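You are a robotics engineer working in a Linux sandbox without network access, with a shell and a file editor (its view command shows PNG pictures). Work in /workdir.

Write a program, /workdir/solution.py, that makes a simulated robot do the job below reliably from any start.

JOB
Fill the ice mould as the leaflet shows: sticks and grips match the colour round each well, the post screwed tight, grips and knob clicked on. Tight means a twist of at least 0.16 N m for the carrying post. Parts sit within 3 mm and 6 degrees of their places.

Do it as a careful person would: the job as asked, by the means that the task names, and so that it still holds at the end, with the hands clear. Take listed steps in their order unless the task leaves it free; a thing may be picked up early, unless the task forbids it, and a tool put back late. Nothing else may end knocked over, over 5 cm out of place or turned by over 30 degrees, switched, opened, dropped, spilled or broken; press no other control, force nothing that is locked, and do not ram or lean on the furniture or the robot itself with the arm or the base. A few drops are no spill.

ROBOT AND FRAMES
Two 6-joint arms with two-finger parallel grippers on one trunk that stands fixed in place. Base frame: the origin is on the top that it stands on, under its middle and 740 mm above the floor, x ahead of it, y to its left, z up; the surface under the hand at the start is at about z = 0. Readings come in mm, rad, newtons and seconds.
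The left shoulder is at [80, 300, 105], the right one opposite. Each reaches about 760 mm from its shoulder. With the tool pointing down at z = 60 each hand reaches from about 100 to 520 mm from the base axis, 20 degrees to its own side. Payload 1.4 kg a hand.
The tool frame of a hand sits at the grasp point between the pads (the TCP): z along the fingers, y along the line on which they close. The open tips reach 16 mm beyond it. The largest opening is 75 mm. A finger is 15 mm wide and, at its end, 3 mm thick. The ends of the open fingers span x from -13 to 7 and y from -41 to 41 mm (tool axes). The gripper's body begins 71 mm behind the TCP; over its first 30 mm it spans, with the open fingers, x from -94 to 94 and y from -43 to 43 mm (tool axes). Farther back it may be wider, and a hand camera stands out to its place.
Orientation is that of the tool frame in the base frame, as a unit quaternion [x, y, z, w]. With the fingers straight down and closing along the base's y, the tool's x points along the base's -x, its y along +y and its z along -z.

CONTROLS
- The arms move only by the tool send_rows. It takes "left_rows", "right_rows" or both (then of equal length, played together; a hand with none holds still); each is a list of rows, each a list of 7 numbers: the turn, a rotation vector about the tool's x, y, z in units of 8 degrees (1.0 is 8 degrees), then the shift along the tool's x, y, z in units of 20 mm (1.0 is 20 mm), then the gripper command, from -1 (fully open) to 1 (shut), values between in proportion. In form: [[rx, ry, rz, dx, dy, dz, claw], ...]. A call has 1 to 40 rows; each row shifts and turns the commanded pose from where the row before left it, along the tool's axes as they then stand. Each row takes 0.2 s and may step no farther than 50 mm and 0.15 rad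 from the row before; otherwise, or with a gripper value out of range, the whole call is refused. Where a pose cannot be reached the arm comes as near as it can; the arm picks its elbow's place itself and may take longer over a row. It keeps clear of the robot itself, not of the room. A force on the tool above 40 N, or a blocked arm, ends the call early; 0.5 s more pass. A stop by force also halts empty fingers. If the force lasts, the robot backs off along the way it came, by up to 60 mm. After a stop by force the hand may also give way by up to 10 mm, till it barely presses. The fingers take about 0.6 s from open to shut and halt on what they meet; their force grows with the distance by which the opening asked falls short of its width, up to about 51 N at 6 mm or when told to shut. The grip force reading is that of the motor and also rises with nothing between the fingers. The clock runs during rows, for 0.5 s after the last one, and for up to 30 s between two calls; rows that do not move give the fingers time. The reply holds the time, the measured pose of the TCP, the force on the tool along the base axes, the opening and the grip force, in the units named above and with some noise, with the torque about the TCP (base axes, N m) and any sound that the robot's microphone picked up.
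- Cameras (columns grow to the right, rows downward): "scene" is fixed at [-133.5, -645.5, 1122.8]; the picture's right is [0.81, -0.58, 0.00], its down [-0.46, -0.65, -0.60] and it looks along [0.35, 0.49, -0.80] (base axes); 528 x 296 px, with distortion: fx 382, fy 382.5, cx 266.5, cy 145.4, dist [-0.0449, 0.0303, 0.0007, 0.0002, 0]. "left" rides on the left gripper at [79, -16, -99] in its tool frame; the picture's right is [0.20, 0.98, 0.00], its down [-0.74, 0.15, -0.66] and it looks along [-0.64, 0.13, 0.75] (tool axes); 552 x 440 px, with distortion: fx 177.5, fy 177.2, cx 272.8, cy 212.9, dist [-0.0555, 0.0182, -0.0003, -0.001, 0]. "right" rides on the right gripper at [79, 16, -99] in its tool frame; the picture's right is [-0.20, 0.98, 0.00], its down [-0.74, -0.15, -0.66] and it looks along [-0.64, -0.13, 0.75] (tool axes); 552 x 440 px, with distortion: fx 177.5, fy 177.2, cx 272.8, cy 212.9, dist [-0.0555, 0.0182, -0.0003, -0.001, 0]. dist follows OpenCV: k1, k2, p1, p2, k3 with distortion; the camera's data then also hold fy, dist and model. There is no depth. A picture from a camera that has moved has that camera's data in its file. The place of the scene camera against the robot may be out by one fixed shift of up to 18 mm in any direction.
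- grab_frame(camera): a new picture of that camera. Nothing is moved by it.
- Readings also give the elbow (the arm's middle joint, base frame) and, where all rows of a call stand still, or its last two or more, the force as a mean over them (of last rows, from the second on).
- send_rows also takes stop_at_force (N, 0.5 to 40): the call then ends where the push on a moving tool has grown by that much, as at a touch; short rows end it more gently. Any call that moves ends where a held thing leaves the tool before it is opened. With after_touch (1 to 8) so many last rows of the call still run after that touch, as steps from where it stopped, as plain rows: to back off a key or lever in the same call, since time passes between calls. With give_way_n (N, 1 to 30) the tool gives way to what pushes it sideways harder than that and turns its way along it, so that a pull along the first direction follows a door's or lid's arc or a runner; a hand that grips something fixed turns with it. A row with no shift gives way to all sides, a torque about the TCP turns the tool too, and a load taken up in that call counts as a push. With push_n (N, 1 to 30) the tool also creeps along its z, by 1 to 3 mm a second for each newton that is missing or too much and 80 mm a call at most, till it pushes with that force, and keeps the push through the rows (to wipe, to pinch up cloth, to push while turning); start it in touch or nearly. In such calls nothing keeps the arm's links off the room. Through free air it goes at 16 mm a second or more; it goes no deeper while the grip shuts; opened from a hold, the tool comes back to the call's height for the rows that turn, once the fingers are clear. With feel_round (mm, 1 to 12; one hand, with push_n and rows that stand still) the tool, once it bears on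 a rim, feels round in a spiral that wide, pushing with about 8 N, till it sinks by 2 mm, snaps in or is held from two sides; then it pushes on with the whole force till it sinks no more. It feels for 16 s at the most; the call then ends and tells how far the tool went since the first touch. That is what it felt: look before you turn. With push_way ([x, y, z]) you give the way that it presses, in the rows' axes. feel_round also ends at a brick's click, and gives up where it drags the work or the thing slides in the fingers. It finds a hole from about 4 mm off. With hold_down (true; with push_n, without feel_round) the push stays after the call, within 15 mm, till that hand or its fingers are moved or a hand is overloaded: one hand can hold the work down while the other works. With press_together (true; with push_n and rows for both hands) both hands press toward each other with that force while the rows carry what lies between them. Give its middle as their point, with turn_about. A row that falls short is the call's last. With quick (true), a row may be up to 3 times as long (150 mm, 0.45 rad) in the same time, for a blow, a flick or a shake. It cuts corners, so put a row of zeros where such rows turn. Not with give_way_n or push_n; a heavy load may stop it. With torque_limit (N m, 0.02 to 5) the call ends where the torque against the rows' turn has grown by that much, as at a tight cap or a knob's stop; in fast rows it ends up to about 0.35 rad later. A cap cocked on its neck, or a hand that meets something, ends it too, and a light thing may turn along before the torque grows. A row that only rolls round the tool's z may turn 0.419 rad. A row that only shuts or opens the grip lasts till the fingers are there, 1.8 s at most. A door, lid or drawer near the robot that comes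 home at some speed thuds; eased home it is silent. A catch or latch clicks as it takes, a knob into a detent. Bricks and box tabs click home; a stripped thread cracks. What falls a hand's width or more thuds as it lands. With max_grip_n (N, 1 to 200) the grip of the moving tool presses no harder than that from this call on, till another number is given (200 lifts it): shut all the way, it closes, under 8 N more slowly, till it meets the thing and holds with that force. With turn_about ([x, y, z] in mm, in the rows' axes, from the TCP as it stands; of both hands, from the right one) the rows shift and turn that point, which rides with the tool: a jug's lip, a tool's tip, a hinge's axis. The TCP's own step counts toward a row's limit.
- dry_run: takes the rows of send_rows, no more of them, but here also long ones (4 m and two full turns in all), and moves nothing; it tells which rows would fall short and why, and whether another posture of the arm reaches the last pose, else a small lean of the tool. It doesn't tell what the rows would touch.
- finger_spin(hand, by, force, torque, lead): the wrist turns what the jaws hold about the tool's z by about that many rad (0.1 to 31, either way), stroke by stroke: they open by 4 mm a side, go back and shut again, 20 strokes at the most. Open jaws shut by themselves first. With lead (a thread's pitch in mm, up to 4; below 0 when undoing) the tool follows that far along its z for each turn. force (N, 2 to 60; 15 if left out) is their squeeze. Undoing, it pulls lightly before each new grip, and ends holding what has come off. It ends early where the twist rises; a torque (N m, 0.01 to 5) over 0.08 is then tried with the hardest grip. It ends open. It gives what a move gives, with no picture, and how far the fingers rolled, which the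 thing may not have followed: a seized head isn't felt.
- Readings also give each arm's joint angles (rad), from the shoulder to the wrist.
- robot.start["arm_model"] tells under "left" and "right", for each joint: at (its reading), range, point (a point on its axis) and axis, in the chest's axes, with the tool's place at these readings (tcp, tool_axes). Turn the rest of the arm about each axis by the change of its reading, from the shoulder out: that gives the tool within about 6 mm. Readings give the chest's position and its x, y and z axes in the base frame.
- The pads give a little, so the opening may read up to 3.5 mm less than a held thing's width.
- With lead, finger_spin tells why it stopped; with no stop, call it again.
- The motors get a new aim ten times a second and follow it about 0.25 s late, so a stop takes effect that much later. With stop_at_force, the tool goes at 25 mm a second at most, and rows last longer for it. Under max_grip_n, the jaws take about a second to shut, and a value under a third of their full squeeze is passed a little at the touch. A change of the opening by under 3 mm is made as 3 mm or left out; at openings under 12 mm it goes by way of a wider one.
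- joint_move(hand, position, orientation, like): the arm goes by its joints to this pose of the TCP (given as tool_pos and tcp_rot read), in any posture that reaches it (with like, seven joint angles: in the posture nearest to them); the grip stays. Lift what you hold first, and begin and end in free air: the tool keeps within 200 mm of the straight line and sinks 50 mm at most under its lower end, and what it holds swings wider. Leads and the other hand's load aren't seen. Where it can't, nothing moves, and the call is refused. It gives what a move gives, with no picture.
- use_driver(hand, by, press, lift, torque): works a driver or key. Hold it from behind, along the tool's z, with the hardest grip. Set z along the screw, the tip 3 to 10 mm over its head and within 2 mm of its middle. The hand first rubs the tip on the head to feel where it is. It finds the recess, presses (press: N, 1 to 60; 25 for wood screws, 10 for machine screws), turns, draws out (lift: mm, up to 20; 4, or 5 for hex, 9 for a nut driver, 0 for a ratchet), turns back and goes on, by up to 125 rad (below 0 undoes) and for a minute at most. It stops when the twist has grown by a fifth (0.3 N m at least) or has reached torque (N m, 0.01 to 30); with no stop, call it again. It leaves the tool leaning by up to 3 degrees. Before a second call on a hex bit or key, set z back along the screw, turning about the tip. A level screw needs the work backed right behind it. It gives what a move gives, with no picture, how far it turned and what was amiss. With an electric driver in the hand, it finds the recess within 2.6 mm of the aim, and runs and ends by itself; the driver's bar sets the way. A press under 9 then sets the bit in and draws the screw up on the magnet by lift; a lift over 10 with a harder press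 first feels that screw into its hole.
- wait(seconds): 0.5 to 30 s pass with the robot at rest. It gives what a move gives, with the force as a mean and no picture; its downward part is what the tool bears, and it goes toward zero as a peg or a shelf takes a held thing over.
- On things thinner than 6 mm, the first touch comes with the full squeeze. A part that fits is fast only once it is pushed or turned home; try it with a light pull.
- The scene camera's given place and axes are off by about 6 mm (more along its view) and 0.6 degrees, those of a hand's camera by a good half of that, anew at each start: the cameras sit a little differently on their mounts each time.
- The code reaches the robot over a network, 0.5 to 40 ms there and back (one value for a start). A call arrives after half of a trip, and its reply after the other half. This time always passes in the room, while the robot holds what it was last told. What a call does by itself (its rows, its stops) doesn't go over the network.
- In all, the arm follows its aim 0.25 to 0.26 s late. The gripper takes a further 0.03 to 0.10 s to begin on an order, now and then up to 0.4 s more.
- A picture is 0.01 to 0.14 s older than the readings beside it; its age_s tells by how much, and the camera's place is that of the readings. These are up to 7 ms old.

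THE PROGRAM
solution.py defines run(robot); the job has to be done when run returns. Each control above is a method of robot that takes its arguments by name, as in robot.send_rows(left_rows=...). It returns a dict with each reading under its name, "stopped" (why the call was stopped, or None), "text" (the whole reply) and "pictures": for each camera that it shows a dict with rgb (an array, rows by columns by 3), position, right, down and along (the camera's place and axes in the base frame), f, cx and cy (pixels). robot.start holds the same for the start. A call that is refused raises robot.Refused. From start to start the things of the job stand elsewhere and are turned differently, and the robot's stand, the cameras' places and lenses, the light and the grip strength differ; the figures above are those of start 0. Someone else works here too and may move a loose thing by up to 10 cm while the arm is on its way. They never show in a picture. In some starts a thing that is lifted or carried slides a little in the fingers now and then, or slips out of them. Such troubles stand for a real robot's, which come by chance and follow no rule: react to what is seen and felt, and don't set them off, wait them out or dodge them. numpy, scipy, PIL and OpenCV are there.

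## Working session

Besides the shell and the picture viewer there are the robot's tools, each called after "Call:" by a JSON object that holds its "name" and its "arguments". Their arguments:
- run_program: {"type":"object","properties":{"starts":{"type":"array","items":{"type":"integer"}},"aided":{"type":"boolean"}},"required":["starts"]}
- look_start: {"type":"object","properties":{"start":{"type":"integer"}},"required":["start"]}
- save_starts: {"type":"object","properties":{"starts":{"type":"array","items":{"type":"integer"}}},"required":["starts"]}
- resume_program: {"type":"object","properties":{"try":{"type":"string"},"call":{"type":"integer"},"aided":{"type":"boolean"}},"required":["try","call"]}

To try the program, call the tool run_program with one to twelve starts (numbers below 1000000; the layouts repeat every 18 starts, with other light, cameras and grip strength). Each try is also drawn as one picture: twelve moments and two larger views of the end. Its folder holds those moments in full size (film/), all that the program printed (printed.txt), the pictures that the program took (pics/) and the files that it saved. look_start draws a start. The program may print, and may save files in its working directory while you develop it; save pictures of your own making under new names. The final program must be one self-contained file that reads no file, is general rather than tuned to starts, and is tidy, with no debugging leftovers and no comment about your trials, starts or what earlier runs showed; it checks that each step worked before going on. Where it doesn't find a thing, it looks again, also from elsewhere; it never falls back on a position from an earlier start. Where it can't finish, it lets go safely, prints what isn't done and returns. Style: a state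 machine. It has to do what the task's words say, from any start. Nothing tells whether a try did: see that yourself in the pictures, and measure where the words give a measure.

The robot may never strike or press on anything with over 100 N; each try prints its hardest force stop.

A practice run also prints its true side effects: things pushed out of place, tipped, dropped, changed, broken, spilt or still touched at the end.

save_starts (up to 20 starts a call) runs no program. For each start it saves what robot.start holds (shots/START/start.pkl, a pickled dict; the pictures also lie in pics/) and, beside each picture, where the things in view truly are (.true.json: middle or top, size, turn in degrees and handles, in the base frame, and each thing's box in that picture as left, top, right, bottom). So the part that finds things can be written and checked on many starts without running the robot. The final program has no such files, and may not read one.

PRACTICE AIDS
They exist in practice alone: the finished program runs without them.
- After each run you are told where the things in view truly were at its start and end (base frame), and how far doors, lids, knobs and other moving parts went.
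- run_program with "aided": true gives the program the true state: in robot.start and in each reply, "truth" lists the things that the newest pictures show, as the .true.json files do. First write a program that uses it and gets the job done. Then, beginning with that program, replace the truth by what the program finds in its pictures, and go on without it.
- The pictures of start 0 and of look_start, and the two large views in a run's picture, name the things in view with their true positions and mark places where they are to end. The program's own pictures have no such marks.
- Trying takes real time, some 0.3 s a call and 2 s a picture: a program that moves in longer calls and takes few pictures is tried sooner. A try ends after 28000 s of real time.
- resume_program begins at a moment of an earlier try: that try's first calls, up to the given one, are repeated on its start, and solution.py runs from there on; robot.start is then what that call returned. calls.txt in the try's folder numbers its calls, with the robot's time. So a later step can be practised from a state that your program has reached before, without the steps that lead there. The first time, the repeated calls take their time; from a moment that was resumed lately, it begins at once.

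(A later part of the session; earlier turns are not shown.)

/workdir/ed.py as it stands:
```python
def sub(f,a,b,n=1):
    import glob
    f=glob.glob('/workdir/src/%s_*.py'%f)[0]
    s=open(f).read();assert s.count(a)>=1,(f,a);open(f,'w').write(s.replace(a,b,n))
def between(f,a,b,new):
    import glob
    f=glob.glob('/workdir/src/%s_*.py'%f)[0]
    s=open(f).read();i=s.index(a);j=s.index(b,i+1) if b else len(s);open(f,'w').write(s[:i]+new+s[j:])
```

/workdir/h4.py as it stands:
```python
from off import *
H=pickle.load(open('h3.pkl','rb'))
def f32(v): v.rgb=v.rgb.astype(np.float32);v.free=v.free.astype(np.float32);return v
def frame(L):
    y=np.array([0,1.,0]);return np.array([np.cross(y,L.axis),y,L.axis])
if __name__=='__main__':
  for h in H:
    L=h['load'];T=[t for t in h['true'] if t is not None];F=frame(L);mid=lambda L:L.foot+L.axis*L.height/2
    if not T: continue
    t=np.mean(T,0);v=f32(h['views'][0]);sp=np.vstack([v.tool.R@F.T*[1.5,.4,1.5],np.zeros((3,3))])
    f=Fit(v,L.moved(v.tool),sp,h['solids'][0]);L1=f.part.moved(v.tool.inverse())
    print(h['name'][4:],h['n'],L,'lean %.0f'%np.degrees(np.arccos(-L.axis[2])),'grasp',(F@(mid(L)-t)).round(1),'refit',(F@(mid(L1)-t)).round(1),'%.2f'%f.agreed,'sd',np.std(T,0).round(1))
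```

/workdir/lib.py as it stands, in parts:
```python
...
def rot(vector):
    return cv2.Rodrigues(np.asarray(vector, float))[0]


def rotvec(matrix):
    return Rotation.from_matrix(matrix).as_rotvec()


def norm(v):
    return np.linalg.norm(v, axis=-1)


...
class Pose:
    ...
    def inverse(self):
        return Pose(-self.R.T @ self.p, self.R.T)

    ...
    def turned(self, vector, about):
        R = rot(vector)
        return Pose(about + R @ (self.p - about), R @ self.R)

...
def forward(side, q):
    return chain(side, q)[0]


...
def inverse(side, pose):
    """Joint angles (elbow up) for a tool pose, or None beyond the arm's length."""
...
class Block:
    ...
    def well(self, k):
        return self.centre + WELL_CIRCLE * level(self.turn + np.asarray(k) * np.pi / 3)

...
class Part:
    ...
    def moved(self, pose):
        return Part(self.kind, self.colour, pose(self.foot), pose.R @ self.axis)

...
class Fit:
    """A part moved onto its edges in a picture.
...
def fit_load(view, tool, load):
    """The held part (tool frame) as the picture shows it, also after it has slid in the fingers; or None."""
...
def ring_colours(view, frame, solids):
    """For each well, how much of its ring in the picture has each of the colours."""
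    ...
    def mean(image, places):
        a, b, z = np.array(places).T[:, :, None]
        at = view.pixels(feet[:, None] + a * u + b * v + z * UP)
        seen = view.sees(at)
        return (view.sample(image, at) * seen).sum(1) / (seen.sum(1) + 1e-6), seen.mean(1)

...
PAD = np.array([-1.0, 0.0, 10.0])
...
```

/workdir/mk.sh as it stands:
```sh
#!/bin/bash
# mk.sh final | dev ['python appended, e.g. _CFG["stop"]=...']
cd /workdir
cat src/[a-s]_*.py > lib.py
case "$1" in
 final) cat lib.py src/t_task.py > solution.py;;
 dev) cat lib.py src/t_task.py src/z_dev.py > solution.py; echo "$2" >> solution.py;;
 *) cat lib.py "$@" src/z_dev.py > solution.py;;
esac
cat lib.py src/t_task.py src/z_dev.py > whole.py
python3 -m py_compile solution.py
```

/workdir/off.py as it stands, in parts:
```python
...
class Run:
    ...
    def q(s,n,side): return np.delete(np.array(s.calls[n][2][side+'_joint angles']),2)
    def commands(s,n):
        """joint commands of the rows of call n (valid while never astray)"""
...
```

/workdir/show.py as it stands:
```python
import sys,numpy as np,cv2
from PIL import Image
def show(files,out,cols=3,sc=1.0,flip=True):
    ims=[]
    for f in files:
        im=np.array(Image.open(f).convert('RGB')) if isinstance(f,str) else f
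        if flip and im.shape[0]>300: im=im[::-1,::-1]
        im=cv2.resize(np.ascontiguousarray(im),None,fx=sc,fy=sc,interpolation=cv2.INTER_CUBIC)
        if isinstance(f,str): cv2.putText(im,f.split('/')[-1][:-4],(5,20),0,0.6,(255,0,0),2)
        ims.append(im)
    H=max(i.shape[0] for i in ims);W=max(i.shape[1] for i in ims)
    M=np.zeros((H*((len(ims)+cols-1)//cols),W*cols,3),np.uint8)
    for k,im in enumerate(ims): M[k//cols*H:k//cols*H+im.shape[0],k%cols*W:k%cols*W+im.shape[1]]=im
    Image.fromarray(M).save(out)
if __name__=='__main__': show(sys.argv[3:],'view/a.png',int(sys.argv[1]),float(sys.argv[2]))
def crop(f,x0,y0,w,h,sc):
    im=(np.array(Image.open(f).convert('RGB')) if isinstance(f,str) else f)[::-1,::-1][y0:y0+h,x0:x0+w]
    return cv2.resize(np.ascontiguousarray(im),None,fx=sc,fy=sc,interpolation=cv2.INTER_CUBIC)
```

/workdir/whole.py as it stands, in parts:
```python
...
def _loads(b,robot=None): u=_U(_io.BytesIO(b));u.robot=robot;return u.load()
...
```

```bash
cd /workdir && export OMP_NUM_THREADS=1 && python3 - <<'E'
from ed import *
between('c','def fit_load(','def ring_colours(','''def fit_load(view, tool, load, solids, settle):
    """The held part (tool frame): as it was, unless the picture shows clearly that it has slid in the fingers.

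    With settle, a good fit close by is taken as well."""
    def fit(slide, pivot=0.0):
        part = load.moved(Pose(slide * load.axis, np.eye(3)).turned([0, pivot, 0], PAD)).moved(tool)
        axes = np.array([np.cross(tool.R[:, 1], part.axis), tool.R[:, 1], part.axis]).T
        return Fit(view, part, np.vstack([axes * [1.5 if settle else 0.6, 0.4, 1.2], np.zeros((3, 3))]), solids)

    def merit(fit):
        return fit.agreed * (fit.shown > 0.15)

    stay = fit(0.0)
    best = max((fit(slide) for slide in (-3.5, -7, -10.5, -14, 3.5)), key=merit)
    if max(merit(stay), merit(best)) < 0.4:
        best = max((fit(0.0, pivot) for pivot in np.linspace(-0.35, 0.35, 8)), key=merit)
    if merit(best) > max(0.6, stay.agreed + 0.1):
        return best.part.moved(tool.inverse())
    return stay.part.moved(tool.inverse()) if settle and merit(stay) > 0.62 else load


''')
E
./mk.sh dev; cat > h7.py <<'E'
from h4 import *
mid=lambda L:L.foot+L.axis*L.height/2
res={}
for h in H:
    L0=h['load'];T=[t for t in h['true'] if t is not None];F=frame(L0)
    if not T: continue
    t=np.mean(T,0);V=[f32(v) for v in h['views']];o=[]
    for slide in (0,4,8):
        L=Part(L0.kind,L0.colour,L0.foot+slide*L0.axis,L0.axis)
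        for k,v in enumerate(V[:3]): L=fit_load(v,v.tool,L,h['solids'][k],k==0)
        e=F@(mid(L)-t)-[0,0,.8];res.setdefault(slide,[]).append(e);o.append('%s %d'%(e.round(1),np.degrees(np.arccos(min(1,L.axis@L0.axis)))))
    if max(abs(res[s][-1]).max() for s in res)>2: print(h['name'][4:],h['n'],L,'lean %.0f'%np.degrees(np.arccos(-L0.axis[2])),*o)
for s,e in res.items(): print(s,np.sqrt(np.mean(np.square(e),0)),len(e))
E
time python3 h7.py
```

```text
start0 331 green stick lean 30 [-0.3  0.2 -1.5] 0 [-2.5 -0.4  4.2] 0 [-0.3  0.3 -1.5] 0
start2 56 post lean 22 [0.4 0.2 3. ] 0 [ 0.3  0.4 -0.1] 0 [ 1.   0.3 -0.4] 0
start2 124 tube lean 25 [0.1 0.3 3.9] 0 [-0.4  0.4  4.1] 0 [-0.4  0.4  4.1] 0
start2 171 tube lean 45 [-0.1 -1.5 -0.4] 14 [-0.9 -1.4  0.7] 8 [ 1.  -1.   8.3] 0
start2 239 tube lean 34 [-1.7 -0.   0.6] 0 [-2.1 -0.1  0.8] 0 [-1.8 -0.   0.6] 0
start2 316 green stick lean 29 [-0.2 -0.1 -0.9] 0 [-2.  -0.3  0.7] 0 [-2.2 -0.3  0.9] 0
start4 168 tube lean 46 [-2.7  0.   2. ] 0 [-2.7  0.1  6. ] 0 [-2.7  0.1 10. ] 0
start5 293 orange stick lean 18 [-0.9 -0.7  0.5] 0 [-1.8 -0.4 -1.3] 0 [ 1.8 -0.2 -3.6] 0
start5 313 orange stick lean 17 [-0.4 -0.6 -0.7] 0 [-2.2 -0.8  2. ] 0 [-2.4 -0.8  2.2] 0
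start8 262 orange stick lean 26 [-0.6 -0.3 -1.8] 0 [-2.4 -0.1  0.4] 0 [-0.8 -0.3 -1.7] 0
start8 278 green stick lean 18 [-1.1  0.7 -0.7] 0 [-2.   0.8  0.2] 0 [-0.6  0.6 -1.2] 0
start8 335 green stick lean 22 [-1.3 -0.6  0. ] 0 [-3.5 -1.   2.5] 0 [-1.8 -0.7  0.7] 0
start8 353 orange stick lean 22 [-0.2 -0.4 -0.6] 0 [-2.1 -0.7  1.7] 0 [ 0.3 -0.3 -1.1] 0
start11 52 post lean 22 [ 0.3 -0.   0.2] 0 [ 0.2 -0.   0.2] 0 [-3.6  0.5  6.7] 0
start13 54 post lean 22 [-0.3  0.1  0.4] 0 [ 1.8 -0.1 -2.4] 0 [ 1.7 -0.1 -2.2] 0
start13 268 orange stick lean 22 [ 1.1 -1.4 -1.5] 0 [-0.2 -1.6  0.2] 0 [ 1.8 -1.2 -2.4] 0
start13 290 green stick lean 22 [-1.  -0.5  0.3] 0 [-2.5 -0.7  1.9] 0 [-1.2 -0.6  0.5] 0
start13 344 purple stick lean 14 [ 0.5  0.3 -2.8] 0 [-1.4 -0.1  1. ] 0 [ 1.6  0.5 -4.5] 0
start13 376 orange stick lean 14 [ 0.8  0.2 -2.1] 0 [-0.9 -0.   0.7] 0 [ 0.5  0.2 -1.8] 0
start14 56 post lean 22 [ 1.2 -0.   0.4] 0 [ 0.6 -0.   0.9] 0 [-2.6  0.4  6.6] 0
start14 161 tube lean 45 [-0.8 -0.3  0.3] 0 [-0.8 -0.2  4.3] 0 [-0.8 -0.2  8.3] 0
0 [0.78 0.54 0.97] 68
4 [1.34 0.59 1.42] 68
8 [1.23 0.54 2.49] 68
real	2m17.154s
user	1m59.330s
sys	0m16.451s
```

```bash
cd /workdir && for s in 4 13; do grep -n -B6 -A10 "didn't get to its place" runs/019_start$s/log.txt | cut -c1-220; echo; done; grep -h -E "^[A-Z_]+: " runs/019_*/log.txt | cut -c1-90 | sort | uniq -c | sort -rn
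```

```text
328-      fit[pick] tube shown 1.00 agreed 0.75 moved [0.14 0.51 0.08]
329-      #255 jaws (0,) gap 32.0 moved [ 0.39 -0.23  0.18] F [-1.3  0.3  6.1] T [ 0.11  0.24 -0.11]
330-      #256 follow* err [ 2.19  1.36 -0.43] rot 5 F [-1.4 -1.5 -4.8] T [-0.07 -0.13  0.13] gap 32.0
331-      fit[fit] tube shown 0.64 agreed 0.81 moved [-0.14  0.3  -0.12]
332-      load [22.17  0.37 39.29] [-0.56 -0.01 -0.83]
333-#257 t=397 CARRY 
334:CARRY: the left arm didn't get to its place
335-#258 t=402 RECOVER 
336-      #259 follow* err [ 18.41 -15.68   2.85] rot 99 F [-7.3  3.8 -3.5] T [-0.64 -0.91 -0.01] gap 32.0
337-#260 t=404 CARRY 
338-      #261 follow err [ -8.89   6.37 -13.09] rot 73 F [12.1 -8.3  2.9] T [ 0.14  0.01 -0.05] gap 32.0
339-#261 t=406 ALIGN 
340-      fit[fit] tube shown 0.63 agreed 0.69 moved [-0.17  0.53  0.38]
341-      fit[fit] tube shown 0.63 agreed 0.68 moved [-0.13  0.67  0.32]
342-      #262 sight dblock [ 2.79 -0.45  0.49] tilt [-3. -2.] offset [-7.98 15.22  6.63] true-seen [ 0.97 -0.58 -4.31] tilt 4
343-      #263 follow err [-11.93  -3.35  -7.17] rot 51 F [12.7 -9.3  4.2] T [ 0.12  0.   -0.05] gap 32.0
344-      fit[fit] tube shown 0.64 agreed 0.72 moved [-0.14 -0.07 -0.03]

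506-      fit[pick] purple grip shown 0.87 agreed 0.86 moved [ 0.31  0.03 -0.19]
507-      #401 jaws (0,) gap 15.9 moved [ 0.48  0.9  -0.07] F [0.5 0.6 4.8] T [-0.07  0.09 -0.07]
508-      #402 follow* err [-14.63  -7.29   2.28] rot 10 F [-0.1  0.  -5. ] T [ 0.1  -0.11 -0.08] gap 15.9
509-      fit[fit] purple grip shown 0.69 agreed 0.97 moved [0.55 0.42 0.2 ]
510-      load [ 5.09 -0.03 57.43] [-0.25  0.   -0.97]
511-#403 t=586 CARRY 
512:CARRY: the right arm didn't get to its place
513-#404 t=590 RECOVER 
514-      #405 follow* err [-2.24 -2.13 -5.51] rot 37 F [-7.  -8.6 -6.8] T [ 0.03 -0.13  0.06] gap 15.9
515-#406 t=592 CARRY 
516-      #407 follow err [ 4.33  3.87 -1.66] rot 20 F [6.2 6.4 3.1] T [-0.17  0.07 -0.12] gap 15.9
517-#407 t=594 ALIGN 
518-      fit[fit] purple grip shown 0.69 agreed 0.94 moved [-0.17 -0.21  0.15]
519-      #408 sight dblock [ 1.   -0.19  0.69] tilt [ 3. -0.] offset [ 5.02  2.35 61.1 ] true-seen [ -80.13 -283.34  -87.6 ] tilt 0
520-      #409 follow err [ 5.44  1.92 -2.26] rot 9 F [8.6 7.1 3.9] T [ 0.01  0.19 -0.09] gap 15.9
521-      fit[fit] purple grip shown 0.70 agreed 0.93 moved [-0.07 -0.1   0.17]
522-      #410 sight dblock [-0.06  0.07  0.75] tilt [ 1. -1.] offset [ 6.2  -0.75 46.76] true-seen [ -82.42 -280.94  -73.49] tilt 0

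     20 ALIGN: the tube can't be made out in the hand
      7 LOWER: the purple grip doesn't go on
      6 SURVEY: not found: post
      6 SET_DOWN: the tube can't be made out in the hand
      6 PICK: the orange stick isn't where it was
      6 ALIGN: the orange stick can't be brought over its place
      4 LOWER: the knob doesn't go on
      4 ALIGN: the tube can't be brought over its place
      3 SURVEY: not found: orange stick, green stick
      2 SURVEY: not found: green stick
      2 PICK: the right arm was held up: stopped in row 5 (right hand): the held thing left the to
      2 PICK: the green stick isn't where it was
      1 SURVEY: not found: purple stick, green stick
      1 SURVEY: not found: post, tube, purple grip, green grip, orange grip, knob
      1 SET_DOWN: the left arm was held up: out of reach
      1 SCREW: the right arm was held up: out of reach
      1 PICK: the tube isn't where it was
      1 PICK: the tube can't be made out in the hand
      1 PICK: the purple stick isn't where it was
      1 LOWER: the orange stick doesn't go in
      1 CLICK: the right arm was held up: stopped in row 3 (right hand): the arm was blocked; the 
      1 CARRY: the right arm didn't get to its place
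      1 CARRY: the left arm didn't get to its place
      1 ALIGN: the knob can't be made out in the hand
```

```bash
cd /workdir && export OMP_NUM_THREADS=1 && python3 - <<'E'
from off import *
for name,n in (('019_start4',258),('019_start13',404),('019_start13',402)):
    R=Run(name);h,C=R.commands(n);r=R.calls[n][2];q=R.q(n,h);print(name,h,len(C));print(np.round(C[-8:],3).tolist());print('q',q.round(3),'q0',R.q(n-1 if R.calls[n-1][0]=='send_rows' else n-2,h).round(3));print(r['text'][:1500]);print('err',np.round((C[-1]-q)*1000))
E
```

```text
019_start4 left 25
[[0.7, 0.674, 0.919, 1.329, 1.077, -1.056], [0.696, 0.774, 0.791, 1.352, 1.032, -1.133], [0.693, 0.862, 0.678, 1.373, 0.992, -1.201], [0.692, 0.91, 0.616, 1.384, 0.971, -1.238], [0.691, 0.937, 0.581, 1.391, 0.958, -1.259], [0.69, 0.952, 0.562, 1.394, 0.952, -1.271], [0.69, 0.961, 0.551, 1.396, 0.948, -1.277], [0.69, 0.961, 0.551, 1.396, 0.948, -1.277]]
q [ 0.68  0.98  0.48  1.39  0.97 -1.28] q0 [ 0.59 -0.59  2.43  0.66  1.67  0.16]
time: 402.4
left_tool_pos: [434.9, -81.6, 107.4]
left_tcp_rot: [0.81, 0.49, -0.24, 0.216]
left_contact_force: [-11.0, 6.1, -5.2]
left_torque: [-0.11, -0.29, 0.11]
left_finger_gap: 32.0
left_finger_force: 56.1
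left_joint angles: [0.682, 0.984, 0.0, 0.48, 1.391, 0.969, -1.281]
left_elbow: [246.1, 149.0, 250.9]
right_tool_pos: [228.6, -463.5, 217.8]
right_tcp_rot: [0.415, 0.898, -0.036, 0.144]
right_contact_force: [1.7, -1.4, 1.2]
right_torque: [-0.09, -0.01, -0.05]
right_finger_gap: 48.6
right_finger_force: 0.0
right_joint angles: [-0.81, -0.178, 0.0, 1.602, 1.422, 1.532, 0.061]
right_elbow: [40.9, -280.0, 364.9]
left joints allow a turn about the tool's z of: [0.698, 0.0]
chest position: [-0.1, -0.0, 105.0]
chest axes: [[1.0, 0.0, 0.0], [0.0, 1.0, 0.0], [0.0, 0.0, 1.0]]
err [  8. -23.  71.   5. -21.   4.]
019_start13 right 15
[[0.66, 0.123, 1.414, 1.223, 1.588, -0.2], [0.693, 0.247, 1.31, 1.262, 1.572, -0.108], [0.721, 0.36, 1.222, 1.3, 1.555, -0.055], [0.737, 0.422, 1.173, 1.321, 1.546, -0.026], [0.746, 0.457, 1.146, 1.332, 1.541, -0.01], [0.751, 0.476, 1.13, 1.339, 1.538, -0.001], [0.754, 0.487, 1.122, 1.342, 1.537, 0.004], [0.754, 0.487, 1.122, 1.342, 1.537, 0.004]]
q [ 0.76  0.41  1.22  1.3   1.56 -0.01] q0 [ 0.44 -0.48  2.27  1.14  1.61  0.21]
time: 589.6
left_tool_pos: [204.8, 465.8, 217.8]
left_tcp_rot: [-0.402, 0.905, 0.064, 0.122]
left_contact_force: [2.8, 1.7, 2.6]
left_torque: [0.12, -0.02, 0.11]
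left_finger_gap: 35.7
left_finger_force: 0.0
left_joint angles: [-0.841, -0.213, 0.0, 1.625, 1.452, 1.587, -0.007]
left_elbow: [35.9, 273.1, 363.0]
right_tool_pos: [335.6, -37.1, 149.4]
right_tcp_rot: [-0.371, 0.922, 0.046, 0.097]
right_contact_force: [-5.9, -7.8, -6.2]
right_torque: [-0.04, -0.16, 0.08]
right_finger_gap: 15.9
right_finger_force: 53.9
right_joint angles: [0.757, 0.407, 0.0, 1.22, 1.299, 1.557, -0.007]
right_elbow: [151.0, -213.8, 347.3]
right joints allow a turn about the tool's z of: [2.094, -2.094]
chest position: [-0.0, 0.0, 105.0]
chest axes: [[1.0, 0.0, 0.0], [0.0, 1.0, 0.0], [0.0, 0.0, 1.0]]
err [ -3.  80. -98.  43. -20.  11.]
019_start13 right 5
[[0.438, -0.425, 2.36, 0.98, 1.614, 0.189], [0.437, -0.432, 2.324, 1.023, 1.614, 0.189], [0.437, -0.438, 2.265, 1.087, 1.613, 0.188], [0.436, -0.439, 2.231, 1.123, 1.613, 0.187], [0.436, -0.439, 2.231, 1.123, 1.613, 0.187]]
q [ 0.44 -0.48  2.27  1.14  1.61  0.21] q0 [ 0.45 -0.4   2.4   0.92  1.61  0.22]
time: 586.0
left_tool_pos: [204.8, 465.9, 217.8]
left_tcp_rot: [-0.402, 0.905, 0.064, 0.123]
left_contact_force: [2.7, 2.1, 1.7]
left_torque: [0.14, 0.01, 0.08]
left_finger_gap: 35.7
left_finger_force: 0.1
left_joint angles: [-0.84, -0.213, 0.0, 1.625, 1.452, 1.587, -0.007]
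left_elbow: [35.9, 273.1, 363.0]
right_tool_pos: [203.9, -229.9, 100.6]
right_tcp_rot: [-0.114, 0.987, 0.016, 0.109]
right_contact_force: [-0.1, 0.0, -5.0]
right_torque: [0.1, -0.11, -0.08]
right_finger_gap: 15.9
right_finger_force: 53.3
right_joint angles: [0.44, -0.48, 0.0, 2.269, 1.136, 1.611, 0.206]
right_elbow: [-32.1, -343.1, 339.0]
right joints allow a turn about the tool's z of: [2.094, -2.618]
chest position: [-0.0, 0.0, 105.0]
chest axes: [[1.0, 0.0, 0.0], [0.0, 1.0, 0.0], [0.0, 0.0, 1.0]]
err [ -4.  41. -38. -13.   2. -19.]
```

```bash
cd /workdir && sed -n 478,510p runs/019_start13/log.txt | cut -c1-200; export OMP_NUM_THREADS=1 && python3 - <<'E'
from off import *
for name,ns in (('019_start13',range(388,405)),('019_start4',range(236,262))):
    R=Run(name)
    for n in ns:
        c=R.calls[n]
        if c[0]!='send_rows': print(n,c[0]);continue
        h,C=R.commands(n);q=R.q(n,h);print(n,h,len(C),np.round((C[-1]-q)*1000),'cart',(forward(h,C[-1]).p-forward(h,q).p).round(1),'q',q.round(2),'room %.2f'%min(map(joint_room,C)),'F',c[2][h+'_contact_force'])
E
```

```text
      fit[fit] orange stick shown 0.56 agreed 0.89 moved [-0.34 -0.1  -1.59]
      load [12.79 -0.68 63.49] [-0.24  0.01 -0.97]
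#376 t=558 CARRY 
#377 t=561 ALIGN 
      fit[fit] orange stick shown 0.56 agreed 0.88 moved [-0.16 -0.28  0.46]
      #378 sight dblock [-0.87 -0.45 -0.2 ] tilt [5. 0.] offset [ 0.63 -0.46 49.27] true-seen [-1.48  0.71  1.7 ] tilt 0
      fit[fit] orange stick shown 0.56 agreed 0.87 moved [-0.27  0.35  0.15]
      #380 sight dblock [-0.19 -0.13 -0.26] tilt [ 7. -0.] offset [ 0.59  1.35 36.58] true-seen [-0.7   0.1   1.33] tilt 0
      fit[fit] orange stick shown 0.56 agreed 0.89 moved [-0.03  0.02  0.08]
      #382 sight dblock [ 0.11  0.07 -0.35] tilt [7. 0.] offset [ 0.58  0.76 36.96] true-seen [-0.93  0.62  1.06] tilt 1
#382 t=564 LOWER 
      #383 follow* err [ 0.01  0.53 -0.11] rot 1 F [ 3.1 -2.5  3.6] T [ 0.07  0.15 -0.1 ] gap 19.8
      #384 follow* err [-0.82 -0.87  0.08] rot 2 F [1.5 0.  3.2] T [ 0.11  0.05 -0.05] gap 19.8
#384 t=567 RELEASE 
      #385 jaws (36,) gap 35.7 moved [ 0.03 -0.12 -0.22] F [0.9 0.9 2.2] T [ 0.09  0.07 -0.03]
      #386 follow* err [ 1.51 -0.94  1.68] rot 5 F [-1. -2. -5.] T [-0.12 -0.02  0.09] gap 35.7
#386 t=569 CHECK 
      #387 sight dblock [ 0.51  0.24 -0.27] tilt [ 4. -1.] 
      fit[check] orange stick shown 1.00 agreed 0.67 moved [-1.43 -0.39 -0.37]
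      TRUE carrot stick [-1.4  -0.47 -1.01] z 14.0 tilt 0
#392 t=574 PICK right purple grip at [ 227.85 -220.76    3.97] -> Site(kind='grip', well=0) merit 18 lean 14
      #393 follow err [-7.95 -6.56  3.63] rot 17 F [4.4 0.1 2.7] T [0.   0.16 0.09] gap 31.8
      fit[pick] purple grip shown 1.00 agreed 0.85 moved [-1.15  0.08 -0.57]
      #395 follow err [-8.4  -5.98  0.61] rot 7 F [ 0.2 -0.9  3.4] T [-0.01  0.16  0.1 ] gap 31.8
      fit[pick] purple grip shown 0.88 agreed 0.75 moved [ 0.42 -0.26 -0.83]
      #397 follow err [-6.71 -3.63  0.97] rot 8 F [ 0.4 -1.1  3.4] T [-0.07  0.11  0.07] gap 31.8
      fit[pick] purple grip shown 0.83 agreed 0.85 moved [ 0.25  0.06 -0.51]
      #399 follow err [-5.27 -2.89  2.48] rot 10 F [1.2 0.  3.8] T [-0.04  0.12 -0.04] gap 31.8
      fit[pick] purple grip shown 0.87 agreed 0.86 moved [ 0.31  0.03 -0.19]
      #401 jaws (0,) gap 15.9 moved [ 0.48  0.9  -0.07] F [0.5 0.6 4.8] T [-0.07  0.09 -0.07]
      #402 follow* err [-14.63  -7.29   2.28] rot 10 F [-0.1  0.  -5. ] T [ 0.1  -0.11 -0.08] gap 15.9
      fit[fit] purple grip shown 0.69 agreed 0.97 moved [0.55 0.42 0.2 ]
      load [ 5.09 -0.03 57.43] [-0.25  0.   -0.97]
388 dry_run
389 dry_run
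390 dry_run
391 dry_run
392 left 20 [ -8. -21.  28.  11. -16. -10.] cart [-5.7 -7.2 -3.3] q [-0.84 -0.21  1.62  1.45  1.59 -0.  ] room 0.08 F [3.9, 1.5, 2.9]
393 right 16 [ 14.  32.   0. -48.  23.  22.] cart [10.8  4.6 -4.5] q [ 0.43 -0.44  2.25  1.11  1.61  0.21] room 0.12 F [4.4, 0.1, 2.7]
394 grab_frame
395 right 7 [ 11.  65. -11. -48.  21.  21.] cart [10.9  4.5 -7.2] q [ 0.44 -0.41  2.4   0.94  1.62  0.22] room 0.48 F [0.2, -0.9, 3.4]
396 grab_frame
397 right 6 [  4.  64. -10. -46.   6.  17.] cart [ 9.8  5.3 -7.2] q [ 0.45 -0.4   2.4   0.92  1.62  0.22] room 0.52 F [0.4, -1.1, 3.4]
398 grab_frame
399 right 6 [  6.  60.  -5. -52.   5.  -3.] cart [10.1  4.9 -7.8] q [ 0.44 -0.4   2.4   0.92  1.61  0.22] room 0.53 F [1.2, 0.0, 3.8]
400 grab_frame
401 right 1 [  6.  60.  -5. -47.   8.  -3.] cart [ 9.2  3.9 -7.9] q [ 0.44 -0.4   2.4   0.92  1.61  0.22] room 0.66 F [0.5, 0.6, 4.8]
402 right 5 [ -4.  41. -38. -13.   2. -19.] cart [11.7  3.5  4.2] q [ 0.44 -0.48  2.27  1.14  1.61  0.21] room 0.41 F [-0.1, 0.0, -5.0]
403 grab_frame
404 right 15 [ -3.  80. -98.  43. -20.  11.] cart [ 7.  10.  -4.7] q [ 0.76  0.41  1.22  1.3   1.56 -0.01] room 0.19 F [-5.9, -7.8, -6.2]
236 left 5 [  8.  12. -14.  11. -18.  36.] cart [-6.  -6.  -3.7] q [1.16 0.86 0.87 0.93 2.33 0.98] room 0.46 F [0.7, -2.2, 1.3]
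237 grab_frame
238 left 4 [  4.   9. -19.  10. -22.  36.] cart [-4.2 -6.2 -0.7] q [1.17 0.86 0.88 0.93 2.33 0.98] room 0.46 F [2.0, -9.1, 1.8]
239 grab_frame
240 left 5 [  4.  37. -13.   1. -17.  31.] cart [ -3.8  -5.  -16.3] q [1.17 0.86 0.98 0.83 2.32 0.98] room 0.57 F [-0.1, -7.0, 7.3]
241 left 1 [  8.  37. -20.  13. -17.  31.] cart [ -6.1  -5.3 -15. ] q [1.16 0.86 0.99 0.82 2.32 0.98] room 0.64 F [0.7, -2.5, 4.6]
242 left 5 [  8.  32. -62.  64.   2.   7.] cart [-4.8 -0.3 -1.6] q [1.16 0.86 0.83 0.97 2.32 0.97] room 0.44 F [-2.1, 7.2, -3.1]
243 grab_frame
244 dry_run
245 dry_run
246 dry_run
247 dry_run
248 dry_run
249 dry_run
250 dry_run
251 left 23 [ 25. -16.  17. -11.  -5.   9.] cart [-4.9 -5.1 -1.5] q [ 0.62 -0.59  2.43  0.67  1.68  0.18] room 0.40 F [0.4, -4.8, 3.9]
252 grab_frame
253 left 6 [41.  9. 16. -9. 34. 43.] cart [-5.2 -3.3 -6.2] q [ 0.62 -0.56  2.58  0.49  1.69  0.18] room 0.46 F [0.4, 0.4, 4.5]
254 grab_frame
255 left 1 [41.  9. 16. -7. 34. 43.] cart [-5.5 -3.  -6.4] q [ 0.62 -0.56  2.58  0.49  1.69  0.18] room 0.46 F [-1.3, 0.3, 6.1]
256 left 5 [ 29. -16. -24.  33.  -1.  17.] cart [-5.6 -5.5  8.3] q [ 0.6  -0.59  2.43  0.66  1.67  0.16] room 0.52 F [-1.4, -1.5, -4.8]
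257 grab_frame
258 left 25 [  8. -23.  71.   5. -21.   4.] cart [-14.6   2.3  -7.7] q [ 0.68  0.98  0.48  1.39  0.97 -1.28] room 0.14 F [-11.0, 6.1, -5.2]
259 left 4 [ 18. -43. 110. 105. -14.  22.] cart [-39.4  17.1 -14.9] q [ 0.69  1.04  0.36  1.36  0.97 -1.28] room 0.07 F [-7.3, 3.8, -3.5]
260 joint_move
261 left 7 [  1. -40.  21. -23. -21.  11.] cart [-1.4 -3.9 15.9] q [ 0.69  0.97  0.56  1.42  0.97 -1.27] room 0.07 F [12.1, -8.3, 2.9]
```

```bash
cd /workdir && export OMP_NUM_THREADS=1 && cat > j7.py <<'E'
from off import *
S=pickle.load(open('j4.pkl','rb'))
def model(d):
    w=d['way'];return w*np.array([7.8,2.5+.0625*d['reach'],19.7,19.7+.066*d['xg'],17.9,15.7])+np.array([.6,1.3-.016*d['reach'],-2.4,2-.074*d['xg'],0,.9])
print(S[0].keys())
last=None;o=[]
for d in sorted(S,key=lambda d:(d['st'],d['h'],d['n'])):
    if not d['ok'][:4].all(): continue
    k=(d['st'],d['h'])
    if k!=last: print();print(k,end=' ');last=k
    t=d['J']@((d['e']-model(d))*d['ok']/1000);print('%d:%s'%(d['n'],','.join('%.0f'%x for x in t[:3])),end=' ')
E
python3 j7.py | cut -c1-900
```

```text
dict_keys(['st', 'n', 'h', 'state', 'cmd', 'q', 'q0', 'F', 'T', 'stopped', 'gap', 't', 'p', 'way', 'ok', 'e', 'xe', 'xp', 'xg', 'J', 'rad', 'reach', 'P'])

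(0, 'left') 5:1,-0,-0 9:2,-1,0 11:-1,-0,1 13:-1,2,-2 15:0,-1,-2 19:0,0,1 21:1,0,2 137:2,-1,-2 177:-1,-0,0 195:-1,1,-1 202:1,-1,-0 226:-2,1,-2 241:-1,0,-2 248:1,-1,0 263:-1,2,-2 287:-1,-1,-1 296:-2,2,-0 305:1,0,1 307:0,2,1 314:0,1,-1 316:1,1,2 321:-2,-0,1 323:2,-0,0 332:1,-0,-1 343:-2,1,-2 352:1,-1,0 357:-1,1,1 363:-1,1,-2 365:2,2,0 
(0, 'right') 3:-1,-1,-0 28:0,-0,2 30:0,-0,-1 32:0,-1,-1 34:1,0,-0 38:-1,-0,0 40:1,-1,-1 42:-1,1,1 44:-0,-0,0 
(1, 'left') 1:1,0,-2 7:0,-1,-0 9:0,1,-3 11:1,0,2 13:1,-1,2 15:-0,-1,-1 17:-1,0,-1 19:0,1,-2 21:0,0,0 23:-0,-1,-0 25:-2,1,0 27:-0,-1,0 32:1,-1,2 97:3,2,0 99:-3,-1,1 132:-1,1,0 134:-4,-2,2 136:-5,1,-2 
(1, 'right') 3:-0,-0,-1 39:1,-0,1 41:1,0,0 43:-1,-1,-1 45:1,-1,1 47:-1,-0,-1 49:0,0,1 51:2,1,1 53:-0,0,-0 55:1,-0,1 59:-0,0,1 61:-0,0,1 70:-0,0,1 74:-1,1,-1 76:1,0,-0 81:1,-0,1 85:-1,0,-1 89:-1,-0,-0 105:-0,0,-0 107:1,1,-1 122:-0,1,-1 127:1,0,1 
(2, 'left') 9:1,1,1 11:0,0,-1 13:-1,0,-1 15:-0,1,-3 19:-1,0,0 23:-0,1,-1 163:0,1,-1 172:0,0,2 233:-1,-0,-1 240:-1,2,-0 262:-0,1,-1 271:-2,1,-1 278:-0,0,0 290:0,2,-1 297:1,-0,0 310:-1,1,-2 317:0,2,-1 330:1,-1,-0 333:0,1,1 337:-1,0,-0 339:1,1,-1 341:0,1,-1 344:-0,1,-1 350:-1,1,-1 352:-1,0,-1 355:-2,1,1 366:-2,1,-0 381:-0,-0,0 383:-1,1,-0 385:-1,1,-1 387:3,2,-2 390:-2,1,-1 394:-1,1,-1 
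(2, 'right') 3:0,1,0 30:-0,-0,-1 34:-0,-1,-0 36:-0,1,-1 42:1,0,-2 44:1,0,1 48:-0,-0,-0 57:4,1,3 127:-0,-0,-1 162:-1,-4,-4 367:-1,-3,-3 
(3, 'left') 7:-1,2,1 11:-1,0,-2 15:-1,0,-1 17:0,-0,-0 19:1,-2,-0 21:-1,-0,2 23:0,0,0 145:1,2,0 158:2,1,1 
(3, 'right') 3:-0,2,-0 28:-1,-1,0 30:-1,-0,-1 32:1,-0,-1 36:1,1,-1 38:-0,0,-1 40:1,1,-2 42:2,-0,1 44:1,0,2 46:0,-0,1 57:-1,2,4 137:-2,-0,5 
(4, 'left') 7:-0,-1,0 9:-0,0,0 11:-1,0,-2 15:-0,0,-0 17:1,1,-1 19:-0,0,-1 21:-1,-0,-1 27:1,-0,1 158:-7,-3,-2 196:-21,13,-29 251:-6,-3,-2 
(4, 'right') 3:1,1,1 32:-0,-1,-2 36:0,0,-0 40:0,1,1 42:1,1,-0 48:-1,0,-1 59:2,-0,0 61:1,-1,-0 132:-2,5,-2 157:-1,3,-2 
(5, 'left') 1:-0,0,-1 7:-1,-1,1 9:0,1,-1 13:0,-2,0 15:1,-0,-1 17:1,0,1 21:-0,0,1 25:-0,0,-0 165:1,1,-0 181:0,-1,1 188:1,-2,1 203:1,-1,1 210:1,1,-1 225:2,-1,0 242:2,-1,0 249:2,-1,1 264:-0,-2,-1 285:2,-1,-0 294:3,-1,1 300:1,-1,0 314:3,-1,2 
(5, 'right') 3:1,-1,-0 32:-2,-1,0 34:1,1,2 38:0,-0,1 40:-2,-1,-1 42:1,1,-1 44:0,1,-2 46:2,2,1 48:-0,1,1 52:0,0,1 61:2,0,3 157:3,-1,-0 
(8, 'left') 7:1,1,-0 9:0,-0,6 11:-0,1,-2 13:-2,2,-3 17:1,1,-2 21:-1,1,-1 23:1,-0,1 167:0,1,0 183:-1,-0,-1 190:-1,1,-2 192:1,0,0 196:-1,1,-1 198:-0,-5,0 208:-0,0,-1 215:1,1,1 227:-1,1,-1 234:-1,-1,0 244:-3,0,-1 289:-1,-0,-0 296:-1,-1,2 305:-1,1,-1 312:-0,1,1 314:-1,-2,0 322:-1,-2,2 329:-1,1,2 336:-0,-1,-2 338:2,-1,3 347:-1,0,-0 354:-0,-1,1 367:-3,-0,0 
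(8, 'right') 3:-1,0,1 30:0,0,0 32:0,-1,-1 34:2,1,2 36:2,1,1 38:0,-0,-1 40:-1,-0,-0 42:1,-0,-0 48:-0,0,-0 112:0,1,-1 119:-0,1,0 142:-1,1,2 159:-2,2,1 245:-2,-2,-1 250:-6,-3,-0 252:-4,-1,-1 263:-0,1,1 272:-3,-0,-2 279:-2,1,1 368:-2,1,1 375:-2,1,-2 736:-3,1,-1 
(11, 'left') 5:0,1,-1 7:0,-0,-1 9:0,1,-1 11:0,-0,2 13:-0,-1,-1 15:0,-1,-1 17:-0,-0,1 19:-0,-0,-1 21:1,-0,-0 112:1,0,1 137:1,0,-0 144:1,0,1 152:2,-0,-0 157:2,1,-1 172:-1,-0,-0 
(11, 'right') 3:0,-1,1 30:2,0,0 32:1,1,1 36:0,0,-0 38:1,0,2 40:0,0,1 42:2,-0,1 53:3,2,4 111:6,5,4 
(13, 'left') 5:0,-2,-0 9:-2,-0,-1 15:0,1,-2 17:0,-1,-1 19:0,-1,-0 21:-2,1,0 23:1,-0,0 127:-0,0,-1 134:2,-2,-1 152:-1,0,-0 159:-1,3,-0 178:-1,2,-0 185:0,-1,-2 204:-1,1,-1 209:2,-1,-2 215:-1,0,-2 232:0,0,0 239:1,-2,-2 247:-1,1,-2 254:0,0,0 262:2,-0,-3 269:2,-1,-1 275:-1,0,0 284:-1,1,-2 291:1,-1,-0 309:-0,1,-1 338:1,0,-3 345:1,-1,-2 354:-1,-0,-1 361:-1,1,-1 377:-0,1,0 392:0,1,-2 
(13, 'right') 3:0,0,-0 32:1,-0,2 34:0,-0,-0 36:-0,0,-2 38:-1,-0,-0 40:1,1,1 42:-1,-0,-0 46:-1,-0,0 48:-1,-0,0 393:9,5,-2 428:-2,0,-1 447:0,-0,-0 466:0,0,-1 473:1,-1,2 487:0,-1,-1 494:-0,-0,2 511:1,1,-1 529:2,1,-0 
(14, 'left') 5:-0,0,-0 7:-1,1,1 9:-0,0,-1 15:2,-1,-8 19:-0,-1,0 21:0,-0,1 163:1,1,2 165:2,-0,-0 
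(14, 'right') 3:-2,-0,-0 28:2,-0,1 32:-1,1,-1 34:1,0,1 40:1,0,1 42:0,1,1 113:-1,-1,3 132:-1,-1,3 150:-1,0,5 
```

```bash
cd /workdir && export OMP_NUM_THREADS=1 && python3 - <<'E'
from off import *
for name in ('019_start13','019_start11','019_start4'):
    R=Run(name);S=R.states;k=[i for i,s in enumerate(S) if s['state']=='SCREW'][0];print(name)
    for n in range(S[k]['n']+1,S[k+1]['n']+1):
        c=R.calls[n]
        if c[0]!='send_rows': continue
        h,C=R.commands(n);q=R.q(n,h)
        if len(C)>3 and c[2][h+'_finger_gap']>35:
            a,b=forward(h,C[-1]),forward(h,q);print(n,h,len(C),np.round((C[-1]-q)*1000),'cart',(a.p-b.p).round(1),np.round(1000*rotvec(a.R@b.R.T)),'room %.3f'%min(map(joint_room,C)),q.round(2))
E
```

```text
019_start13
67 right 12 [ -6.  14. -11.  15. -18. -18.] cart [-0.5 -0.4 -1.9] [-2. 24. 14.] room 0.074 [0.8  0.35 1.2  1.45 1.56 0.03]
69 right 7 [  6. -30.  23. -27.   0.  11.] cart [-1.5  2.1  4.1] [ 26. -22.  -5.] room 0.149 [0.81 0.31 1.43 1.25 1.56 0.04]
71 right 18 [  2. -26. -15.  17. -16. -29.] cart [-2.8  2.  12.2] [34. -8. 29.] room 0.074 [ 0.85  0.31  1.43  1.44  1.38 -1.68]
75 right 31 [  4.  15. -15.  15. -15. -29.] cart [-2.1  3.9 -1.4] [ 4. 18. 32.] room 0.074 [ 0.85  0.31  1.43  1.45  1.38 -1.68]
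79 right 30 [ -0.  18. -20.  16. -18. -32.] cart [-0.7  3.9 -1.2] [ 6. 20. 30.] room 0.075 [ 0.85  0.31  1.43  1.44  1.39 -1.68]
83 right 30 [ -4.  19. -32.  25. -16. -32.] cart [0.7 3.4 1.6] [ 7. 17. 27.] room 0.075 [ 0.85  0.31  1.44  1.44  1.39 -1.68]
87 right 30 [ -3.  21. -38.  21. -16. -33.] cart [2.1 5.5 2.4] [14. 12. 29.] room 0.072 [ 0.85  0.31  1.45  1.44  1.39 -1.68]
91 right 30 [ -2.  30. -38.  25. -16. -31.] cart [ 1.5  5.  -0.5] [ 4. 20. 27.] room 0.071 [ 0.85  0.3   1.45  1.44  1.39 -1.69]
95 right 30 [ -3.  31. -43.  21. -14. -31.] cart [3.2 6.1 0.4] [ 8. 14. 27.] room 0.070 [ 0.85  0.3   1.45  1.44  1.38 -1.69]
99 right 30 [ -5.  37. -59.  30. -18. -36.] cart [4.6 7.3 2.4] [12. 16. 29.] room 0.070 [ 0.85  0.29  1.47  1.44  1.39 -1.68]
103 right 30 [ -4.  38. -60.  31. -15. -33.] cart [4.6 7.2 2.3] [ 9. 15. 27.] room 0.067 [ 0.85  0.29  1.47  1.44  1.39 -1.69]
107 right 30 [ -2.  38. -71.  40. -17. -24.] cart [3.7 7.9 5.1] [10. 16. 21.] room 0.065 [ 0.84  0.29  1.48  1.43  1.39 -1.7 ]
111 right 20 [ -3.  41. -39.  27. -20. -29.] cart [ 1.7  3.3 -3.3] [-8. 31. 27.] room 0.066 [ 0.82  0.29  1.49  1.26  1.51 -0.3 ]
112 right 4 [-14.  41. -77. -11.  15.  11.] cart [19.5 10.7  5.4] [ 25. -42. -26.] room 0.277 [ 0.82  0.29  1.49  1.24  1.54 -0.15]
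118 right 5 [-12.  41. -79.  32.   1.  -7.] cart [9.9 4.2 5.9] [ 3. -5. -5.] room 0.068 [0.82 0.29 1.34 1.44 1.57 0.03]
019_start11
63 right 13 [ -9.  26. -28.  22. -23. -24.] cart [ 1.2  0.6 -1.8] [-0. 28. 18.] room 0.092 [ 0.76  0.33  1.21  1.42  1.58 -0.03]
65 right 7 [ -3. -29.  13. -20. -15.  13.] cart [-0.6  2.1  6.2] [ 37. -14. -13.] room 0.164 [ 0.76  0.31  1.44  1.23  1.57 -0.03]
67 right 19 [ -8. -23. -23.  21.  16. -23.] cart [ 3.6 -3.8 13.8] [  9. -31.  15.] room 0.059 [ 0.79  0.3   1.43  1.46  1.41 -1.91]
71 right 32 [ -8.  22. -28.  27.  16. -23.] cart [ 4.4 -2.9 -0.2] [-23.   2.  16.] room 0.059 [ 0.79  0.3   1.43  1.45  1.41 -1.91]
75 right 33 [ -8.  26. -37.  21.  18. -21.] cart [ 7.1 -0.7  1. ] [-17.  -7.  14.] room 0.058 [ 0.79  0.3   1.44  1.46  1.41 -1.91]
79 right 32 [ -8.  29. -47.  28.  19. -21.] cart [ 7.8 -0.3  2.5] [-17.  -8.  14.] room 0.058 [ 0.79  0.3   1.45  1.45  1.41 -1.91]
83 right 32 [ -7.  29. -47.  39.  21. -24.] cart [ 5.8 -2.2  2.5] [-26.  -1.  19.] room 0.057 [ 0.79  0.3   1.45  1.44  1.4  -1.91]
87 right 33 [ -7.  36. -56.  33.  19. -25.] cart [8.3 0.8 2.5] [-19.  -6.  19.] room 0.053 [ 0.79  0.29  1.46  1.45  1.41 -1.91]
91 right 33 [-12.  39. -56.  38.  21. -26.] cart [ 9.  -1.4  1.5] [-25.  -2.  16.] room 0.051 [ 0.8   0.29  1.46  1.45  1.4  -1.91]
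95 right 33 [ -8.  37. -65.  41.  19. -27.] cart [8.7 0.8 4.4] [-18.  -6.  20.] room 0.048 [ 0.79  0.29  1.47  1.45  1.41 -1.91]
99 right 20 [  5.  36. -43.  39. -12. -25.] cart [-0.6  3.  -0.8] [-15.  28.  31.] room 0.066 [ 0.78  0.29  1.49  1.24  1.51 -0.37]
100 right 4 [-11.  36. -73.  -0.  17.  15.] cart [16.7  7.7  6.4] [ 15. -36. -29.] room 0.290 [ 0.77  0.29  1.48  1.21  1.54 -0.22]
106 right 5 [ -7.  46. -75.  40.   3. -19.] cart [8.  2.3 3.5] [-11.   5.  11.] room 0.086 [ 0.76  0.29  1.32  1.41  1.57 -0.05]
019_start4
80 right 9 [ -7.  23. -22.  20. -18. -12.] cart [ 0.6  0.2 -2.6] [ 3. 26.  7.] room 0.053 [0.55 0.44 1.08 1.46 1.52 0.04]
82 right 7 [ -0. -26.   9. -16.  -1.   1.] cart [1.1 0.8 6.7] [ 18. -28.  -1.] room 0.137 [0.55 0.39 1.33 1.25 1.52 0.04]
84 right 17 [  9.  -1. -17.  17. -15. -18.] cart [-3.2  5.1  4.3] [15.  5. 26.] room 0.074 [ 0.59  0.39  1.31  1.44  1.35 -1.57]
88 right 28 [ 10.  16. -12.   9. -17. -14.] cart [-2.5  6.2 -3. ] [ 9. 19. 23.] room 0.075 [ 0.59  0.4   1.31  1.45  1.35 -1.58]
92 right 28 [ 11.  21. -17.  17. -15. -11.] cart [-3.3  5.6 -3.5] [ 2. 25. 21.] room 0.079 [ 0.59  0.4   1.31  1.44  1.35 -1.58]
96 right 28 [ 11.  19. -17.  16. -16. -11.] cart [-3.4  6.1 -2.8] [ 4. 23. 21.] room 0.078 [ 0.59  0.4   1.31  1.44  1.35 -1.58]
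100 right 28 [ 10.  17. -12.  11. -18. -17.] cart [-3.   6.1 -3.2] [ 8. 21. 26.] room 0.078 [ 0.59  0.4   1.31  1.45  1.35 -1.57]
104 right 28 [ 12.  19. -18.  13. -18. -14.] cart [-3.   7.4 -2.3] [ 9. 20. 25.] room 0.080 [ 0.59  0.4   1.31  1.44  1.35 -1.58]
108 right 28 [ 13.  22. -12.  14. -22. -12.] cart [-4.7  7.2 -5.1] [ 6. 31. 24.] room 0.080 [ 0.59  0.39  1.31  1.44  1.35 -1.58]
112 right 28 [ 14.  19. -12.   7. -23. -17.] cart [-3.3  8.6 -3.9] [13. 21. 30.] room 0.080 [ 0.59  0.4   1.31  1.45  1.35 -1.57]
116 right 28 [ 17.  20. -10.   3. -22.  -5.] cart [-3.9  9.4 -4.9] [11. 23. 22.] room 0.083 [ 0.59  0.4   1.3   1.45  1.35 -1.59]
120 right 18 [ 17.  24.  16.   2. -25.  -9.] cart [ -8.6   6.5 -12. ] [-2. 47. 29.] room 0.115 [ 0.56  0.39  1.32  1.28  1.47 -0.3 ]
129 right 6 [  5.  26. -19.  17.  -2.   2.] cart [-0.4  2.2 -4.8] [-11.  22.   3.] room 0.069 [0.54 0.43 1.07 1.45 1.53 0.04]
```

```bash
cd /workdir && export OMP_NUM_THREADS=1 && cat > j8.py <<'E'
from off import *
def hyp(name):
    def f(row):
        row=np.array(row[:6])
        if name.startswith('round'): row=np.round(row,int(name[-1]))
        r,d=np.radians(8)*row[:3],20*row[3:]
        if name=='after': d=rot(r)@d
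        if name=='dead.5' and norm(d)<.5: d=d*0
        if name=='dead1' and norm(d)<1: d=d*0
        return Pose(d,rot(r))
    return f
for name in ('019_start13','019_start11','019_start4'):
    R=Run(name);S=R.states;k=[i for i,s in enumerate(S) if s['state']=='SCREW'][0];print(name);j=whole._loads(S[k]['job']);h='right'
    for H in ('plain','round2','round3','round4','after','dead.5','dead1'):
        c=j.arms[h].command;o=[];f=hyp(H)
        for n in range(S[k]['n']+1,S[k+1]['n']+1):
            x=R.calls[n]
            if x[0]!='send_rows' or h+'_rows' not in x[1]: continue
            for row in x[1][h+'_rows']: c=c@f(row)
            if len(x[1][h+'_rows'])>26 and x[2][h+'_finger_gap']>35: o.append(c.p-forward(h,R.q(n,h)).p)
        print(H,o[0].round(1),o[-1].round(1),(o[-1]-o[0]).round(1))
x=R.calls[88];print(np.round(x[1]['right_rows'],3).tolist())
E
python3 j8.py
```

```text
019_start13
plain [-2.1  3.9 -1.4] [3.7 7.9 5.1] [5.8 4.  6.5]
round2 [-0.9  4.9  1.1] [ 3.4  5.4 21.2] [ 4.3  0.6 20.1]
round3 [-2.1  3.9 -1.4] [3.6 7.8 5.4] [5.7 3.9 6.8]
round4 [-2.1  3.9 -1.4] [3.7 7.8 5.1] [5.8 3.9 6.5]
after [-5.   2.9  3.1] [-4.1  9.6 36.8] [ 0.8  6.7 33.7]
dead.5 [-8.3 -1.2  0.1] [-22.1 -21.7  17.3] [-13.8 -20.5  17.2]
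dead1 [-8.6 -0.5 -1.3] [-22.4 -21.   15.9] [-13.8 -20.5  17.2]
019_start11
plain [ 4.4 -2.9 -0.2] [8.7 0.8 4.4] [4.2 3.7 4.6]
round2 [ 5.9 -2.2  2.2] [19.3  9.3 22.9] [13.4 11.6 20.7]
round3 [ 4.4 -3.1 -0.4] [8.3 0.5 4. ] [3.9 3.6 4.3]
round4 [ 4.5 -2.9 -0.2] [8.7 0.8 4.4] [4.3 3.7 4.6]
after [ 2.9 -0.4  5.6] [ 7.3 16.3 34.8] [ 4.4 16.7 29.2]
dead.5 [-1.6 -9.8  0.9] [-10.9 -25.5  12.5] [ -9.3 -15.8  11.6]
dead1 [-2.3 -8.   2. ] [-11.6 -23.8  13.6] [ -9.3 -15.8  11.6]
019_start4
plain [-2.5  6.2 -3. ] [-3.9  9.4 -4.9] [-1.4  3.2 -2. ]
round2 [-2.   6.7 -0.2] [-4.6 13.7 11.3] [-2.6  7.  11.5]
round3 [-2.6  6.2 -3. ] [-3.8  9.  -5.1] [-1.2  2.9 -2.1]
round4 [-2.5  6.2 -3. ] [-4.   9.4 -4.9] [-1.4  3.2 -2. ]
after [-4.5  4.  -1.4] [-15.3  -2.7   1.9] [-10.8  -6.8   3.3]
dead.5 [-9.4  5.6 -0.6] [-31.8  -0.5   5.8] [-22.4  -6.1   6.4]
dead1 [-12.2   6.   -0.6] [-34.6  -0.1   5.8] [-22.4  -6.1   6.4]
[[-0.142, 0.167, -0.627, 0.427, 0.191, 0.047, -0.173], [-0.153, 0.157, -0.63, 0.397, 0.218, 0.061, -0.173], [0.122, 0.034, -0.933, 0.074, -0.467, 0.476, -0.173], [-0.154, 0.0, -0.905, -0.0, -0.019, 0.001, -0.173], [-0.154, 0.0, -0.905, -0.0, -0.019, 0.002, -0.173], [-0.154, 0.0, -0.904, -0.0, -0.02, 0.002, -0.173], [-0.153, 0.0, -0.904, -0.0, -0.02, 0.003, -0.173], [-0.153, 0.001, -0.903, 0.0, -0.02, 0.003, -0.173], [-0.153, 0.001, -0.902, 0.001, -0.02, 0.004, -0.173], [-0.153, 0.001, -0.901, 0.001, -0.02, 0.004, -0.173], [-0.153, 0.002, -0.9, 0.001, -0.019, 0.004, -0.173], [-0.153, 0.002, -0.899, 0.002, -0.019, 0.004, -0.173], [-0.153, 0.002, -0.898, 0.002, -0.018, 0.004, -0.173], [-0.153, 0.002, -0.897, 0.002, -0.018, 0.004, -0.173], [-0.155, 0.042, -0.893, 0.033, 0.015, -0.499, -0.173], [-0.153, 0.002, -0.894, 0.002, -0.017, 0.004, -0.173], [-0.154, 0.002, -0.893, 0.002, -0.016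, 0.004, -0.173], [-0.154, 0.002, -0.892, 0.002, -0.016, 0.004, -0.173], [-0.154, 0.002, -0.891, 0.001, -0.015, 0.004, -0.173], [-0.154, 0.001, -0.89, 0.001, -0.015, 0.004, -0.173], [-0.154, 0.001, -0.889, 0.001, -0.015, 0.003, -0.173], [-0.153, 0.001, -0.889, 0.0, -0.015, 0.003, -0.173], [-0.153, 0.001, -0.888, 0.0, -0.015, 0.003, -0.173], [-0.153, 0.001, -0.887, -0.0, -0.015, 0.002, -0.173], [-0.152, 0.0, -0.887, -0.0, -0.016, 0.002, -0.173], [-0.152, 0.0, -0.887, -0.0, -0.016, 0.001, -0.173], [-0.152, 0.001, -0.886, -0.0, -0.016, 0.0, -0.173], [0.0, 0.0, 0.0, 0.0, 0.0, 0.0, -0.173]]
```

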